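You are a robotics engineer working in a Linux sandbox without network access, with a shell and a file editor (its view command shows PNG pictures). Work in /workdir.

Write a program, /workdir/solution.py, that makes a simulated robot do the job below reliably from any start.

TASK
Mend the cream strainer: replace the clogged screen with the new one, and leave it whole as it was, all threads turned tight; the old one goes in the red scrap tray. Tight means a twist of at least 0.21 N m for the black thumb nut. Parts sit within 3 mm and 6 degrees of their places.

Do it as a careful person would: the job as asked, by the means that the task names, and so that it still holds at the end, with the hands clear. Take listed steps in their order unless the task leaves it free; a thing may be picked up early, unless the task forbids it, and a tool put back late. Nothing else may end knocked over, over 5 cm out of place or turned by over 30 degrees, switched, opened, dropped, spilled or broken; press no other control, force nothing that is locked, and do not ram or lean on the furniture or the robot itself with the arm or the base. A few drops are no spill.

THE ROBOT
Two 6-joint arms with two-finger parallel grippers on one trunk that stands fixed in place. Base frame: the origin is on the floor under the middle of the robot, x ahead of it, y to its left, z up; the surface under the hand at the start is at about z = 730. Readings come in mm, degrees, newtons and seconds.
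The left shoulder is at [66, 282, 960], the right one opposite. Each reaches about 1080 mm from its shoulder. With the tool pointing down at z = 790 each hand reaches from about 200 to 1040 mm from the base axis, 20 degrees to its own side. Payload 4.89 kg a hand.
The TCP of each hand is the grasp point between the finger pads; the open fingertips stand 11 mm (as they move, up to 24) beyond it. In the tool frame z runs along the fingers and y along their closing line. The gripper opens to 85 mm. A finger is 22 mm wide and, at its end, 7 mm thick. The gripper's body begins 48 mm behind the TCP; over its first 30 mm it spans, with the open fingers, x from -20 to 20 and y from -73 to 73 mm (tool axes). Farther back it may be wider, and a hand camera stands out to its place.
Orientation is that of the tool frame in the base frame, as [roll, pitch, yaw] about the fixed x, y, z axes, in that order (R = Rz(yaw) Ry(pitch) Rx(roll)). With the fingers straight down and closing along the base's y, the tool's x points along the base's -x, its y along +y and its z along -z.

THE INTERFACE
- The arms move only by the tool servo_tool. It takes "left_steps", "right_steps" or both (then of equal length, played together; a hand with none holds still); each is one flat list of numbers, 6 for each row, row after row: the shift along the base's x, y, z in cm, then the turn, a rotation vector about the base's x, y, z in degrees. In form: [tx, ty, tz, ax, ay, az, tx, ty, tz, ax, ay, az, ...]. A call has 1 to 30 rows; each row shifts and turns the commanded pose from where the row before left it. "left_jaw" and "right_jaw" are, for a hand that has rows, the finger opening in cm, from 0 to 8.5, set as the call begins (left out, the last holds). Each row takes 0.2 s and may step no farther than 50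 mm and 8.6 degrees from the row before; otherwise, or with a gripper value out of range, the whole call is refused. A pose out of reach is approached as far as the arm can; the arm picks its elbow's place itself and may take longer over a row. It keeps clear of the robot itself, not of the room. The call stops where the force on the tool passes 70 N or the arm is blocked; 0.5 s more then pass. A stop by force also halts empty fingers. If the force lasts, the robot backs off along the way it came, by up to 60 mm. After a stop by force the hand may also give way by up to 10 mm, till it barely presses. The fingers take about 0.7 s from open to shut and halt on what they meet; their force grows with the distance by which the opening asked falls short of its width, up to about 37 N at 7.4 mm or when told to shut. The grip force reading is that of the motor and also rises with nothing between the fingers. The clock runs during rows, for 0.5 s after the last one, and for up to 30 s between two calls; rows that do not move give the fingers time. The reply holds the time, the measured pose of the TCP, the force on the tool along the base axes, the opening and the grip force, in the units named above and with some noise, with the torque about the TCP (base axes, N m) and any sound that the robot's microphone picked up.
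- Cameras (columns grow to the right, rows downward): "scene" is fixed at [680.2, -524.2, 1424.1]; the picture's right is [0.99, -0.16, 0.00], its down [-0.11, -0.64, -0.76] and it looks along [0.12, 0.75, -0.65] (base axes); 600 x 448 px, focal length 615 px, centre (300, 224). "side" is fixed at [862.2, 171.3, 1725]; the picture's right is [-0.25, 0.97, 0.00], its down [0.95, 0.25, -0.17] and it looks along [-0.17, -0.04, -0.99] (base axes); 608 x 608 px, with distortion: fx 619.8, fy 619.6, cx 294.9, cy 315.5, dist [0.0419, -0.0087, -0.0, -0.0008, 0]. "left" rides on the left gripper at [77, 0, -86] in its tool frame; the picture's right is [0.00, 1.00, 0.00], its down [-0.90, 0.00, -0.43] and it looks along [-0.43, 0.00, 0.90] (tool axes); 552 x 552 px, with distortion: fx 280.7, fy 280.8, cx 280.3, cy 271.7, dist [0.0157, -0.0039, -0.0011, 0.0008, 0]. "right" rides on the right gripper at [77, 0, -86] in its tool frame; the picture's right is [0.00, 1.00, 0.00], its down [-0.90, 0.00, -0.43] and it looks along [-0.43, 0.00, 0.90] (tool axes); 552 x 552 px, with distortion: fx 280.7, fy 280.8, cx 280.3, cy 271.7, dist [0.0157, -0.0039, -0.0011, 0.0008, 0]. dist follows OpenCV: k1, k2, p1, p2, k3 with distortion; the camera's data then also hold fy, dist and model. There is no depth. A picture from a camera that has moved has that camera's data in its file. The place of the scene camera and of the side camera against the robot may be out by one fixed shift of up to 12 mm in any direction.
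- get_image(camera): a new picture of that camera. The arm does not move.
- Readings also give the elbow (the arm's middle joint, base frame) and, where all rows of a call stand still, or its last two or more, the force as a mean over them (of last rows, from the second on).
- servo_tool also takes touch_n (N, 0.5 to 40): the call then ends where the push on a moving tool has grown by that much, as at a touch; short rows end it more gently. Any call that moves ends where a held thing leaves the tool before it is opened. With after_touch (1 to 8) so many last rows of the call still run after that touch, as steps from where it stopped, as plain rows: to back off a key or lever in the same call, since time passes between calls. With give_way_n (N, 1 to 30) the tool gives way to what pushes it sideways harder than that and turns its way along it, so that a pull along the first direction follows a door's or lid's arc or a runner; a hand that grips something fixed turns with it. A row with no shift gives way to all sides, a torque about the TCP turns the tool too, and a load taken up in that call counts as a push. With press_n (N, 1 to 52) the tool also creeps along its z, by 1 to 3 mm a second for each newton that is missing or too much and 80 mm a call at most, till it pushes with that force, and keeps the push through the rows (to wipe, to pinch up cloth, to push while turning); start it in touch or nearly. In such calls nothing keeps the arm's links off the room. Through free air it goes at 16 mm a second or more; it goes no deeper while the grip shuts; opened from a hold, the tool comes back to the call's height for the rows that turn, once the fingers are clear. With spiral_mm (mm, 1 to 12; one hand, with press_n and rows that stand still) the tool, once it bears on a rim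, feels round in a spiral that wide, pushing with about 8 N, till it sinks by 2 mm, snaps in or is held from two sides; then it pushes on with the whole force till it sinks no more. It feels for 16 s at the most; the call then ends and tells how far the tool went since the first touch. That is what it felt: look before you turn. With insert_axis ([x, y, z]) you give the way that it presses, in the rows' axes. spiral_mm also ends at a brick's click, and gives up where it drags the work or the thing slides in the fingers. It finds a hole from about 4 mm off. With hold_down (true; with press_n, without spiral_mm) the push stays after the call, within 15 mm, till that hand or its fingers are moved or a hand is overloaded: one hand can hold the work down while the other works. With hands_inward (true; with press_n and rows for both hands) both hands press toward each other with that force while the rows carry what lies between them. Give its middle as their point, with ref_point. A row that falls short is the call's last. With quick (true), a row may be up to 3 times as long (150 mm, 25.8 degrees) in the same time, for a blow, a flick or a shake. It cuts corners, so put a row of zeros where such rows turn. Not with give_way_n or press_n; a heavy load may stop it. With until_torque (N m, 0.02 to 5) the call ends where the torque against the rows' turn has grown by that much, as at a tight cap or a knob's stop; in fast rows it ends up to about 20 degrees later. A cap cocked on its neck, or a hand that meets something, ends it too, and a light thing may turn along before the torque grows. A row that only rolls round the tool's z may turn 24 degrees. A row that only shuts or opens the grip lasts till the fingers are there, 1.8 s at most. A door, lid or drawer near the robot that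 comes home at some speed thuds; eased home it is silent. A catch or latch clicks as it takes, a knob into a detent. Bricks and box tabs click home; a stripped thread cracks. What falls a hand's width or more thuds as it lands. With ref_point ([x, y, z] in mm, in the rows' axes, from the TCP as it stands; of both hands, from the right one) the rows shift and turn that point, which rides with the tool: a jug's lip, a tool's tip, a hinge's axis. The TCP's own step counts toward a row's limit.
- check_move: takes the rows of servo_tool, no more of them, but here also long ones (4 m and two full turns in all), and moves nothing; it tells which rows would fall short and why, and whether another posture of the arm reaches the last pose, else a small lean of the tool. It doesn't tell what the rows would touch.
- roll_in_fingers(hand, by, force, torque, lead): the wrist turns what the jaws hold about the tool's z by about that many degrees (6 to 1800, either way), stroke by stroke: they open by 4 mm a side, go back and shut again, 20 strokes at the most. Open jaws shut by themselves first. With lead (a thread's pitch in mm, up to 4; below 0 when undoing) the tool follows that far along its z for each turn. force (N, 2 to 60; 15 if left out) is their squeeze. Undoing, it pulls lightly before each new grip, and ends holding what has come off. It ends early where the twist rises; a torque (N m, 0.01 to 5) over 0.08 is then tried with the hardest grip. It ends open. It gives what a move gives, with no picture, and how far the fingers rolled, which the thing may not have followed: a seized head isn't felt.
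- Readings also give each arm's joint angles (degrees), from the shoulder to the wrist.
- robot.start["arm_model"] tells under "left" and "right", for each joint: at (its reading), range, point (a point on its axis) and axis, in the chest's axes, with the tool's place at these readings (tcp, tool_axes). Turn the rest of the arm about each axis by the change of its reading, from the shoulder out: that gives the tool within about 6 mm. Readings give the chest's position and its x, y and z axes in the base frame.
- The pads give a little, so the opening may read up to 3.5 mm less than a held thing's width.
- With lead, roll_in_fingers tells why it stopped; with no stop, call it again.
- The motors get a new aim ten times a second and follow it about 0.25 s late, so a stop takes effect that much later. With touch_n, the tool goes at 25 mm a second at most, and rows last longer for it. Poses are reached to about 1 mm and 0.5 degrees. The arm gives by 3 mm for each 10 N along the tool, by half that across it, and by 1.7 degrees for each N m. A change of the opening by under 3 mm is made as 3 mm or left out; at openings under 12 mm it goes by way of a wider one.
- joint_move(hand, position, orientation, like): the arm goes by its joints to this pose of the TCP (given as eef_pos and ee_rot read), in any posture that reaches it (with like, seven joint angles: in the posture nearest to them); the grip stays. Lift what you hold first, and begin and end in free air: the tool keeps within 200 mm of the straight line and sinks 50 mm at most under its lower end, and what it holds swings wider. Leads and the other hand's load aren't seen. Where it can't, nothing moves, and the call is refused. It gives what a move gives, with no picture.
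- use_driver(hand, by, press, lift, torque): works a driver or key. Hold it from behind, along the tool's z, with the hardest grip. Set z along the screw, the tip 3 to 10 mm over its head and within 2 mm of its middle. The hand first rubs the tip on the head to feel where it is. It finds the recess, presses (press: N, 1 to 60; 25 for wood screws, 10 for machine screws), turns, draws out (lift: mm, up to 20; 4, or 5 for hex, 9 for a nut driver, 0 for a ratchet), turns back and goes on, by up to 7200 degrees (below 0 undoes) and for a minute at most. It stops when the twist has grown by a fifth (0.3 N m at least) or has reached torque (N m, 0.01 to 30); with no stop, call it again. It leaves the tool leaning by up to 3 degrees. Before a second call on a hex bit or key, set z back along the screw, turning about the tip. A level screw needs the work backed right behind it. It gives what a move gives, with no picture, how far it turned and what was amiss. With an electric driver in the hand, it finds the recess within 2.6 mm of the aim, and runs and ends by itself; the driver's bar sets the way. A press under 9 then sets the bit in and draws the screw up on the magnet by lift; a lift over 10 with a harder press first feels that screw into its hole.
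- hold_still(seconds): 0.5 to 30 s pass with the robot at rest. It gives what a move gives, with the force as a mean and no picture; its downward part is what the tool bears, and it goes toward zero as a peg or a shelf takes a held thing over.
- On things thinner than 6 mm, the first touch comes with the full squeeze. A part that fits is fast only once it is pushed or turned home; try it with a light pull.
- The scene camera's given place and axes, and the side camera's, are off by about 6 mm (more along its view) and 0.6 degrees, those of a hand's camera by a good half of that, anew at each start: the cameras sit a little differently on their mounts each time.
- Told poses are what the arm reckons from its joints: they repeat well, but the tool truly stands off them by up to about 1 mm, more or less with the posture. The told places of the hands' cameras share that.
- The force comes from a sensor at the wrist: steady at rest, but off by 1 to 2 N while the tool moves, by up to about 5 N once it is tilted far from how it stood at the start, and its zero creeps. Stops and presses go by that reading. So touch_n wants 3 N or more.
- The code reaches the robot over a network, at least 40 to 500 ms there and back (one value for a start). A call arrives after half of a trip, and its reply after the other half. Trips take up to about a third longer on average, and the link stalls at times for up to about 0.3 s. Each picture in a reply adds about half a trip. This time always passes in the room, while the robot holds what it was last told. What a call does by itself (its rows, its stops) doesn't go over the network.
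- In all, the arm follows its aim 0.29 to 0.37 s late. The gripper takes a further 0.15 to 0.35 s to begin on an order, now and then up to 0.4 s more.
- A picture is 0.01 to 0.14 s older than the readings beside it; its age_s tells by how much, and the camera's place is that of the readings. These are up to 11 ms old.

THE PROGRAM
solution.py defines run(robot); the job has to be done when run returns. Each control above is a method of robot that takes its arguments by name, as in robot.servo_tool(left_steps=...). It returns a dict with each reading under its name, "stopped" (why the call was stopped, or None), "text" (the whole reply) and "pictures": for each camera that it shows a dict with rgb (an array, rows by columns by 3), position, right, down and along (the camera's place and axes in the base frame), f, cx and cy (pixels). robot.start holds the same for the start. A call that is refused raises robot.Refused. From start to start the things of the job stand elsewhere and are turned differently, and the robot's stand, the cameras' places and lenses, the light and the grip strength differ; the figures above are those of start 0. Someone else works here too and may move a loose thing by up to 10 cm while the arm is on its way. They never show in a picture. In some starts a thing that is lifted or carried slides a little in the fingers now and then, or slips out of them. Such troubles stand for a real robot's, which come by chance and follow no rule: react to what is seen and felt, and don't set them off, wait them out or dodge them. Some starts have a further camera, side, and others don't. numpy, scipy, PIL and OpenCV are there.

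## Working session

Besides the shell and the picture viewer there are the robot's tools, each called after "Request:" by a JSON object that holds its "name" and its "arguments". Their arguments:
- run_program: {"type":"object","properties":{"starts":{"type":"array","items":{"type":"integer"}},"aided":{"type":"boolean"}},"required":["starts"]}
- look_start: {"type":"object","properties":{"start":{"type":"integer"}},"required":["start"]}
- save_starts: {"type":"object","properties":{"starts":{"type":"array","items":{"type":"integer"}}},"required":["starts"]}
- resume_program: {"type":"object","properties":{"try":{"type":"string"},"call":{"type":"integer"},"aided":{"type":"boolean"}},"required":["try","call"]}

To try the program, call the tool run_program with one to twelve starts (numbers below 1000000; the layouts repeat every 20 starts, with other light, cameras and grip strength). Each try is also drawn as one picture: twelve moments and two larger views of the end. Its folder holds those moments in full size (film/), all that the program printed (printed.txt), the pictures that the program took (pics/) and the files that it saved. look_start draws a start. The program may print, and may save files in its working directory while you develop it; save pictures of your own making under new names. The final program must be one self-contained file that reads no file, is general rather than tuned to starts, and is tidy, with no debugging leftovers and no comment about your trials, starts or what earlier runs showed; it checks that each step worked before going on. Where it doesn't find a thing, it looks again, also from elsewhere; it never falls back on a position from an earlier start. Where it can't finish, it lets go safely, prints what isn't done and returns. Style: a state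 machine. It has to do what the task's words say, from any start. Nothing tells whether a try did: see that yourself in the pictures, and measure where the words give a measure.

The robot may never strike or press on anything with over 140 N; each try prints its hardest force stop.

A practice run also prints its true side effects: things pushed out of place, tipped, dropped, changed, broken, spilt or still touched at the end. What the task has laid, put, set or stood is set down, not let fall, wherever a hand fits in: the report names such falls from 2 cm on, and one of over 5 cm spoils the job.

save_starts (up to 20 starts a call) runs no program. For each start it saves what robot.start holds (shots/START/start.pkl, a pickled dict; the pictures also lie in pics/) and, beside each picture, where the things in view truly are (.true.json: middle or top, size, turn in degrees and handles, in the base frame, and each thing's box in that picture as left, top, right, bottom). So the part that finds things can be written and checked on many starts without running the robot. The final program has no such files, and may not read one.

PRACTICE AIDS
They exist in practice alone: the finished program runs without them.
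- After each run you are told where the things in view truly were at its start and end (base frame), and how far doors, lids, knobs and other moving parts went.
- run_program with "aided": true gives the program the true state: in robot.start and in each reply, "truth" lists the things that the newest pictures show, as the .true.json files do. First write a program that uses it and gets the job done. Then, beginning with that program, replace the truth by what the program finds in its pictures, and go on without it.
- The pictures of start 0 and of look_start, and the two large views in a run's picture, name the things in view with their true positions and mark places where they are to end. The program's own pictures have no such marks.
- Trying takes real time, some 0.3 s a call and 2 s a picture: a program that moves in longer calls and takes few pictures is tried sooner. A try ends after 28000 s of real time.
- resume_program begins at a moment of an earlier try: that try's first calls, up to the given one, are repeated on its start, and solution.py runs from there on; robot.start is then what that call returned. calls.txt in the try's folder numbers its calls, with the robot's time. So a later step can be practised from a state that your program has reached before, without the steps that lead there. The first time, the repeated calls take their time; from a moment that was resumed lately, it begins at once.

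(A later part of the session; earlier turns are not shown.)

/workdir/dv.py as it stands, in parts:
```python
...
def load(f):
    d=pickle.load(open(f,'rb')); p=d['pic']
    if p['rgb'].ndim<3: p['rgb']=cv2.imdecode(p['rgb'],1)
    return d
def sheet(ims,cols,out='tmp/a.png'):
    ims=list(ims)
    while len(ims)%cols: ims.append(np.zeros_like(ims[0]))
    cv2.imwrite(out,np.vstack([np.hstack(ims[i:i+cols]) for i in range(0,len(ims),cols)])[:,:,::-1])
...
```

```bash
cd /workdir && cat exp1.py lib0.py mont.py; ls runs runs/007_start3
```

```text
import numpy as np, cv2, math, pickle
from scipy.spatial.transform import Rotation as Rot
def Rof(rpy): return Rot.from_euler('xyz', rpy, degrees=True)
DOWN = Rof([180,0,180])
def down(yaw=0): return Rot.from_euler('z',yaw,degrees=True)*DOWN
class Slip(Exception): pass
BASE={'left':np.array([60,420.]),'right':np.array([60,-420.])}
class B:
    def __init__(s, robot):
        s.r=robot; s.last=robot.start; s.n=0; s.h='left'
    def pos(s): return np.array(s.last[s.h+'_eef_pos'],float)
    def rot(s): return Rof(s.last[s.h+'_ee_rot'])
    def g(s,k): return s.last[s.h+'_'+k]
    def show(s,tag=''):
        print(tag,s.h,'t',s.last['t'],s.g('eef_pos'),s.g('ee_rot'),'F',s.g('force'),'M',s.g('moment'),'open',s.g('opening'),s.g('finger_force'),'j7',s.g('joint angles')[-1],'stop',s.last['stopped'])
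    def rows(s,rows,jaw=None,tag='move',**kw):
        h=s.h
        while rows:
            a={h+'_steps':[float(x) for r in rows[:30] for x in r]}; rows=rows[30:]
            if jaw is not None: a[h+'_jaw']=jaw/10
            s.last=s.r.servo_tool(**a,**kw)
            if s.last['stopped']: break
        s.show(tag)
        if s.last['stopped'] and 'left the tool' in s.last['stopped']: raise Slip()
    def move(s,p=None,R=None,jaw=None,step=40,still=0,**kw):
        p0=s.pos(); R0=s.rot()
        p=p0 if p is None else np.array(p,float); R=R0 if R is None else R
        d=p-p0; rv=(R*R0.inv()).as_rotvec(degrees=True)
        n=max(1,math.ceil(np.linalg.norm(d)/step),math.ceil(np.linalg.norm(rv)/8))
        s.rows([list(d/n/10)+list(rv/n)]*n+[[0]*6]*still,jaw,**kw)
    def jaw(s,w): s.rows([[0]*6],w,'jaw')
    def spin(s,a,jaw=None,stepa=22,**kw):
        n=math.ceil(abs(a)/stepa); z=-s.rot().as_matrix()[:,2]
        s.rows([[0,0,0]+list(z*a/n)]*n,jaw,'spin',**kw)
    def look(s,tag):
        r=s.r.get_image(camera=s.h)
        tr=r['truth']['things'] if isinstance(r['truth'],dict) else r['truth']
        p=dict(r['pictures'][s.h]); p['rgb']=cv2.imencode('.png',p['rgb'])[1]
        pickle.dump(dict(pic=p,truth=tr,tag=tag,hand=s.h,pos=s.pos(),rot=s.g('ee_rot'),opening=s.g('opening')),open(f'v{s.n:03d}_{tag}.pkl','wb')); s.n+=1
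        return tr
    def find(s,name,near,tag):
        ts=[t for t in s.look(tag) if t['name']==name]
        if not ts: return None
        return min(ts,key=lambda t:np.linalg.norm(np.array(t['centre'][:2])-near[:2]))
def run(robot):
    b=B(robot)
    try: job(b,robot)
    except Slip:
        print('EVENT slip-out of',b.held,'at',b.pos(),'t since lift',b.last['t']-b.tl)
        p=b.pos(); robot.hold_still(seconds=3)
        b.move([p[0],p[1],950],down(0),jaw=85)
        t=b.find(b.held,p,'dropped'); print('EVENT lies',t)
        if t:
            c=t['centre']
            for yaw in (0,70):
                b.move([c[0],c[1],890],down(yaw)); print(b.find(b.held,p,'dropped'))
def job(b,robot):
    b.h='right'; b.move([450,-400,1050],down(0)); b.h='left'
    b.move([680,20,1060],down(0))
    tr=b.look('survey'); T={t['name']:t for t in tr}
    S=np.array(T['strainer cover']['centre']); S[2]=0
    obst=[(S[:2]+[0,d],45) for d in (-45,0,45)]
    if 'red scrap tray' in T: obst.append((np.array(T['red scrap tray']['centre'][:2]),85))
    if 'new screen' in T: obst.append((np.array(T['new screen']['centre'][:2]),20)); new=np.array(T['new screen']['centre'])
    else: new=S+[0,200,0]
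    for dx,dy,z,yaw in ((0,0,900,-90),(0,0,900,0),(0,0,900,90),(-30,40,980,90),(-30,-40,980,-90)):
        b.move(S+[dx,dy,z],down(yaw),still=2); b.look('calib')
    def spot(r):
        best=None
        for dx in range(-140,131,10):
            for dy in range(-200,261,10):
                p=S[:2]+[dx,dy]
                if np.linalg.norm(p-BASE['left'])>860: continue
                if min(np.linalg.norm(p-c)-rr for c,rr in obst)<r+45: continue
                if best is None or math.hypot(dx,dy)<best[0]: best=(math.hypot(dx,dy),p)
        obst.append((best[1],r)); return best[1]
    def inhand(name,tag):
        t=b.find(name,b.pos(),'held_'+tag)
        if t is None: print('EVENT not seen',name); return None
        print('HELD',tag,name,np.round(np.array(t['centre'])-b.pos(),1),'yaw',t['yaw'],'tilt',t['tilt'],'t',round(b.last['t']-b.tl,1)); return t
    def lift(name,z):
        b.held=name; b.tl=b.last['t']; inhand(name,'grip')
        p=b.pos(); b.move([p[0],p[1],z],step=20); inhand(name,'lift')
    def put(name,xy,z,yaw,op,up=900):
        b.move([*xy,up],down(yaw)); inhand(name,'carry')
        b.move([*xy,z+14],down(yaw)); b.move([*xy,z-12],step=2.5,touch_n=4)
        inhand(name,'down')
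        b.jaw(op); b.move([*xy,up],down(yaw))
    def fetch(name,near,dz,yaw,op,cl,up=900):
        near=np.array(near[:2],float)
        for k in range(4):
            b.move([*near,up],down(yaw),jaw=op,still=1)
            t=b.find(name,near,'above')
            if t is None: print('EVENT missing',name); continue
            c=np.array(t['centre'])
            if np.linalg.norm(c[:2]-near)>8:
                print('EVENT moved(above)',name,near,c); near=c[:2]; continue
            near=c[:2]
            if name=='strainer cover': yaw=(t['yaw'])%180
            b.move([*near,c[2]+dz],down(yaw),step=20,still=2)
            t=b.find(name,near,'at')
            if t is None or np.linalg.norm(np.array(t['centre'][:2])-near)>5:
                print('EVENT moved(at)',name,near,t and t['centre']); b.move([*near,up]); continue
            b.jaw(cl); lift(name,up); return
        raise RuntimeError('fetch')
    sg=lambda:1 if b.h=='left' else -1
    NUT='black thumb nut'; parks=[]
    for dy in (58,-58):
        b.move(S+[0,dy,900],down(0),jaw=42); b.move(S+[0,dy,853],down(0),step=15,still=1)
        for k in range(12):
            b.spin(-160-b.g('joint angles')[-1])
            b.jaw(15); f0=b.g('force')[2]
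            b.spin(320)
            b.rows([[0,0,.15,0,0,0]]*2+[[0]*6]*2,tag='pull')
            if b.g('force')[2]-f0>-2.5: break
            b.rows([[0,0,-.19,0,0,0]],tag='ease'); b.jaw(40)
        print('STROKES',k+1)
        lift(NUT,900); b.spin(-130)
        p=spot(14); parks.append(p); put(NUT,p,769,0,45)
    fetch('strainer cover',S,18,90,70,30); pc=spot(55); put('strainer cover',pc,765,90,70)
    fetch('screen retainer',S,26,90,35,5); pr=spot(19); put('screen retainer',pr,767,90,35)
    b.move([450,400,1050],down(0)); b.h='right'; b.move(S+[0,0,1000],down(0))
    fetch('clogged screen',S,45,90,52,30,915)
    tc=np.array(T['red scrap tray']['centre'][:2]) if 'red scrap tray' in T else S[:2]+[30,-150]
    b.move([*tc,915],down(0)); t=b.find('red scrap tray',tc,'tray')
    if np.linalg.norm(np.array(t['centre'][:2])-tc)>5: print('EVENT moved tray',tc,t['centre'])
    tc=np.array(t['centre'][:2]); put('clogged screen',tc,814,0,55,915)
    t=b.find('red scrap tray',tc,'tray')
    if np.linalg.norm(np.array(t['centre'][:2])-tc)>5: print('EVENT moved tray late',tc,t['centre'])
    b.move([450,-400,1050],down(0)); b.h='left'; b.move([*new[:2],1000],down(0))
    def fit(name,xy,z0,z1,yaw,op,up=900):
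        xy=np.array(xy[:2],float)
        b.move([*xy,up],down(yaw)); t=inhand(name,'carry')
        if name=='strainer cover': yaw+=90-t['yaw']%180
        off=np.array(t['centre'][:2])-b.pos()[:2]
        if np.linalg.norm(off)>1.2: xy=xy-off
        b.move([*xy,z0],down(yaw),step=15,still=1); inhand(name,'over')
        b.move([*xy,z1-6],step=2.5,touch_n=5); print('FIT',name,'z',b.pos()[2],'want',z1)
        inhand(name,'in')
        if abs(b.pos()[2]-z1)>4: print('EVENT misfit',name); raise RuntimeError('misfit')
        if op: b.jaw(op); b.move([*xy,up],down(yaw))
    fetch('new screen',new,45,0,52,30,915); fit('new screen',S,895,832,90,50,915)
    fetch('screen retainer',pr,26.5,90,35,5); fit('screen retainer',S,866,852,90,30)
    fetch('strainer cover',pc,18,90,70,30); fit('strainer cover',S,878,843,90,70)
    for dy,p in zip((58,-58),parks):
        fetch(NUT,p,21,0,45,15)
        b.move(S+[0,dy,900],down(0)); b.spin(160-b.g('joint angles')[-1]); 
        b.move(S+[0,dy,875],step=15,still=1); inhand(NUT,'over')
        b.move(S+[0,dy,850],step=1.5,touch_n=5); print('FIT nut z',b.pos()[2]); inhand(NUT,'in')
        b.rows([[0,0,-.15,0,0,0]],tag='press')
        b.spin(-320)
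        b.rows([[0,0,.12,0,0,0]]*2+[[0]*6]*2,tag='pull'); inhand(NUT,'started')
        b.rows([[0,0,-.2,0,0,0]],tag='ease')
        for k in range(5):
            b.last=robot.roll_in_fingers(hand='left',by=1800,lead=1.25,force=30,torque=0.35); b.show('ROLL')
            print([l for l in b.last['text'].split('\n') if not l.startswith(('left','right','chest','t:'))])
            if b.last['stopped']: break
        inhand(NUT,'tight')
        b.spin(60-b.g('joint angles')[-1]); b.jaw(15)
        for k in range(5): b.rows([[0,0,0,0,0,-.5]]+[[0]*6]*2,tag='TWIST')
        b.jaw(45)
        b.move(S+[0,dy,900],down(0))
    print('EVENT finished')
import numpy as np, cv2, math
from scipy.spatial.transform import Rotation as Rot
def Rof(rpy): return Rot.from_euler('xyz', rpy, degrees=True)
DOWN = Rof([180,0,180])
def down(yaw=0, pitch=0, roll=0):
    return Rot.from_euler('z',yaw,degrees=True)*Rot.from_euler('y',pitch,degrees=True)*Rot.from_euler('x',roll,degrees=True)*DOWN
class B:
    def __init__(s, robot):
        s.r=robot; s.last=robot.start
    def pos(s,h): return np.array(s.last[h+'_eef_pos'],float)
    def rot(s,h): return Rof(s.last[h+'_ee_rot'])
    def show(s,h,tag=''):
        l=s.last
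        print(tag,h,'t',l['t'],l[h+'_eef_pos'],l[h+'_ee_rot'],'F',l[h+'_force'],'M',l[h+'_moment'],'open',l[h+'_opening'],l[h+'_finger_force'],'j7',l[h+'_joint angles'][-1],'stop',l['stopped'])
    def move(s,h,p=None,R=None,jaw=None,step=40,still=0,**kw):
        p0=s.pos(h); R0=s.rot(h)
        p=p0 if p is None else np.array(p,float); R=R0 if R is None else R
        d=p-p0; rv=(R*R0.inv()).as_rotvec(degrees=True)
        n=max(1,math.ceil(np.linalg.norm(d)/step),math.ceil(np.linalg.norm(rv)/8))
        rows=[list(d/n/10)+list(rv/n)]*n+[[0]*6]*still
        while rows:
            a={h+'_steps':[float(x) for r in rows[:30] for x in r]}; rows=rows[30:]
            if jaw is not None: a[h+'_jaw']=jaw/10
            s.last=s.r.servo_tool(**a,**kw)
            if s.last['stopped']: break
        s.show(h,'move')
        return s.last
    def pic(s,c,name=None):
        r=s.r.get_image(camera=c)
        p=r['pictures'][c]
        if name:
            import pickle; pickle.dump((p,s.last),open(name+'.pkl','wb'))
        return p
    def call(s,name,h,**kw):
        s.last=getattr(s.r,name)(**kw)
        extra=[l for l in s.last['text'].split('\n') if not l.startswith(('left_','right_','chest','t:','left joints','right joints'))]
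        s.show(h,name); print('    ',extra)
        return s.last
    def truth(s,words=('screen','strainer c','thumb','cap','plug','seal')):
        r=s.r.get_image(camera='side')
        for t in r['truth']['things'] if isinstance(r['truth'],dict) else r['truth']:
            if 'eye' not in t['name'] and 'mould' not in t['name'] and t['name'] not in ('scrap','dial thermometer','filling plate','sleeve rack'): print('   T',{k:v for k,v in t.items() if k!='box'})
    def truth(s):
        r=s.r.get_image(camera='side')
        for t in r['truth']['things'] if isinstance(r['truth'],dict) else r['truth']:
            if not any(w in t['name'] for w in ('eye','mould','scrap','dial','filling','rack','leaflet')): print('   T',t['name'],t['centre'],t['size'],t['yaw'],t['tilt'],t['foot_top_z'])
import sys,cv2,numpy as np
# mont.py out cols scale [crop x0,y0,x1,y1 | -] files...
out,cols,sc,crop=sys.argv[1],int(sys.argv[2]),float(sys.argv[3]),sys.argv[4]
ims=[]
for f in sys.argv[5:]:
    im=cv2.imread(f)
    if crop!='-':
        x0,y0,x1,y1=map(int,crop.split(',')); im=im[y0:y1,x0:x1]
    im=cv2.resize(im,None,fx=sc,fy=sc,interpolation=cv2.INTER_CUBIC if sc>1 else cv2.INTER_AREA)
    if ims and im.shape!=ims[0].shape: im=cv2.resize(im,ims[0].shape[1::-1])
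    p=f.split('/'); cv2.putText(im,(p[1][:14]+' ' if len(p)>2 else '')+p[-1][:-4],(3,12),0,0.4,(0,255,255),1)
    ims.append(im)
while len(ims)%cols: ims.append(np.zeros_like(ims[0]))
cv2.imwrite(out,np.vstack([np.hstack(ims[i:i+cols]) for i in range(0,len(ims),cols)]))
runs:
002_start12
003_start12
004_start12
005_start12
006_start12
007_start0
007_start1
007_start2
007_start3
007_start4
007_start5
008_start21

runs/007_start3:
calls.txt
film
film.png
pics
printed.txt
solution.py
v000_survey.pkl
v001_calib.pkl
v002_calib.pkl
v003_calib.pkl
v004_calib.pkl
v005_calib.pkl
v006_held_grip.pkl
v007_held_lift.pkl
v008_held_carry.pkl
v009_held_down.pkl
v010_held_grip.pkl
v011_held_lift.pkl
v012_held_carry.pkl
v013_held_down.pkl
v014_above.pkl
v015_at.pkl
v016_held_grip.pkl
v017_held_lift.pkl
v018_held_carry.pkl
v019_held_down.pkl
v020_above.pkl
v021_at.pkl
v022_held_grip.pkl
v023_held_lift.pkl
v024_held_carry.pkl
v025_held_down.pkl
v026_above.pkl
v027_at.pkl
v028_held_grip.pkl
v029_held_lift.pkl
v030_tray.pkl
v031_held_carry.pkl
v032_held_down.pkl
v033_tray.pkl
v034_above.pkl
v035_at.pkl
v036_held_grip.pkl
v037_held_lift.pkl
v038_held_carry.pkl
v039_held_over.pkl
v040_held_in.pkl
v041_above.pkl
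v042_at.pkl
v043_held_grip.pkl
v044_held_lift.pkl
v045_held_carry.pkl
v046_held_over.pkl
v047_held_in.pkl
v048_above.pkl
v049_at.pkl
v050_held_grip.pkl
v051_held_lift.pkl
v052_held_carry.pkl
v053_held_over.pkl
v054_held_in.pkl
v055_above.pkl
v056_at.pkl
v057_held_grip.pkl
v058_held_lift.pkl
v059_held_over.pkl
v060_held_in.pkl
v061_held_started.pkl
v062_held_tight.pkl
v063_above.pkl
v064_at.pkl
v065_held_grip.pkl
v066_held_lift.pkl
v067_held_over.pkl
v068_held_in.pkl
v069_held_started.pkl
v070_held_tight.pkl
```

View /workdir/start0/pics/000_scene.png

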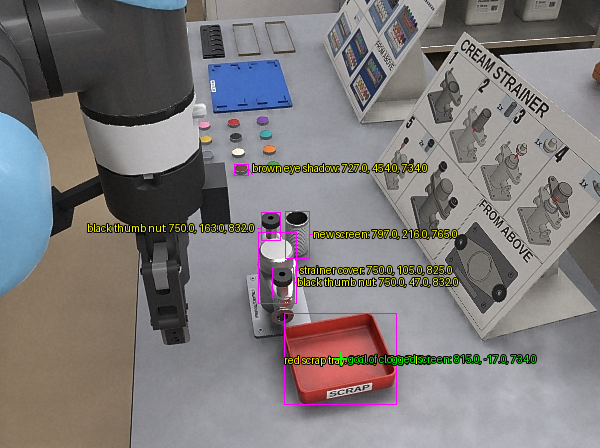

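```bash
cd /workdir && cat > tmp/m.py <<'E'
import sys; sys.path.insert(0,'.')
from dv import *
fs=[f'runs/007_start{s}/v000_survey.pkl' for s in range(6)]
sheet([load(f)['pic']['rgb'] for f in fs],3)
E
python3 tmp/m.py; python3 -c "
import pickle
d=pickle.load(open('shots/0/start.pkl','rb')); print(d.keys()); print(d['arm_model']['left']); print({k:(v if k!='rgb' else v.shape) for k,v in d['pictures']['scene'].items()})"
```

```text
dict_keys(['stopped', 'text', 't', 'left_eef_pos', 'left_ee_rot', 'left_force', 'left_moment', 'left_opening', 'left_finger_force', 'left_joint angles', 'left_elbow', 'right_eef_pos', 'right_ee_rot', 'right_force', 'right_moment', 'right_opening', 'right_finger_force', 'right_joint angles', 'right_elbow', 'chest position', 'chest axes', 'pictures', 'arm_model'])
{'at': [-2.39, 12.89, 0.01, 86.53, 99.39, 89.97, -2.41], 'range': [[-170.0, 170.0], [-95.0, 112.0], [0.0, 0.0], [2.0, 164.0], [-66.0, 273.0], [-170.0, 170.0], [-175.0, 175.0]], 'point': [[60.0, 420.0, 0.0], [65.8, 282.1, 0.0], [65.8, 282.1, 0.0], [155.0, 417.0, 414.3], [541.4, 433.1, 350.1], [546.7, 306.2, 350.1], [646.6, 310.4, 250.1]], 'axis': [[0.0, 0.0, -1.0], [-0.0418, 0.9991, 0.0], [0.0, 0.0, 0.0], [-0.0418, 0.9991, 0.0], [0.0418, -0.9991, 0.0], [0.9991, 0.0418, -0.0004], [0.0004, 0.0006, 1.0]], 'slides': [False, False, False, False, False, False, False], 'tcp': [646.5, 310.3, 108.1], 'tool_axes': [[-1.0, 0.0003, 0.0004], [0.0003, 1.0, -0.0006], [-0.0004, -0.0006, -1.0]]}
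{'position': array([ 680.2, -524.2, 1424.1]), 'right': array([ 0.9864, -0.1646,  0.    ]), 'down': array([-0.1076, -0.6446, -0.7569]), 'along': array([ 0.1246,  0.7466, -0.6535]), 'f': 615.4, 'cx': 300.0, 'cy': 224.0, 'age_s': 0.037, 'rgb': (448, 600, 3)}
```

View /workdir/tmp/a.png

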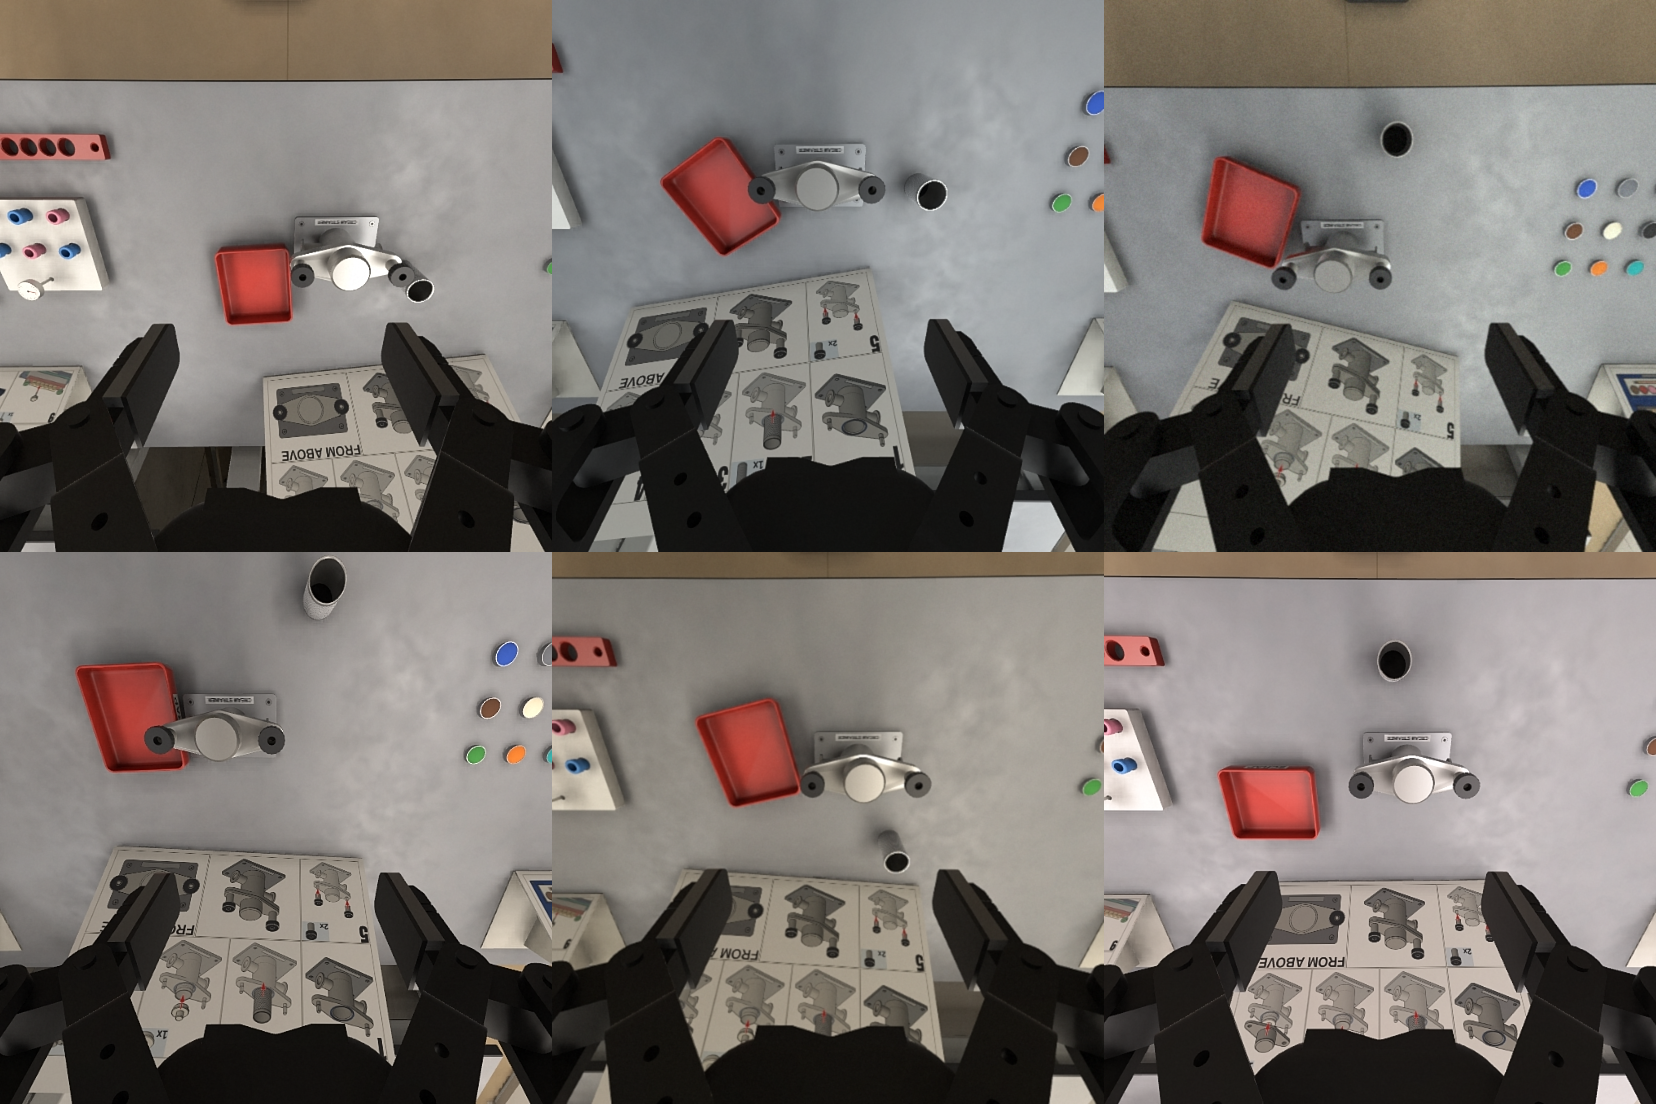

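```bash
cd /workdir && cat > tmp/m.py <<'E'
import sys; sys.path.insert(0,'.')
from dv import *
ns=[6,8,14,15,16,18,20,21,22,24,26,27,28,31,32,34,35,36,39,40,41,46,53,54,55,56,59,60]
ims=[]
for n in ns:
    f=glob.glob(f'runs/007_start3/v{n:03d}*')[0]; im=load(f)['pic']['rgb']; im=cv2.resize((255*(im/255)**.8).astype('uint8'),(276,276),interpolation=cv2.INTER_AREA)
    cv2.putText(im,f.split('/')[-1][1:-4],(3,12),0,.4,(255,255,0),1); ims.append(im)
sheet(ims,7)
E
python3 tmp/m.py
```

```text
(no output)
```

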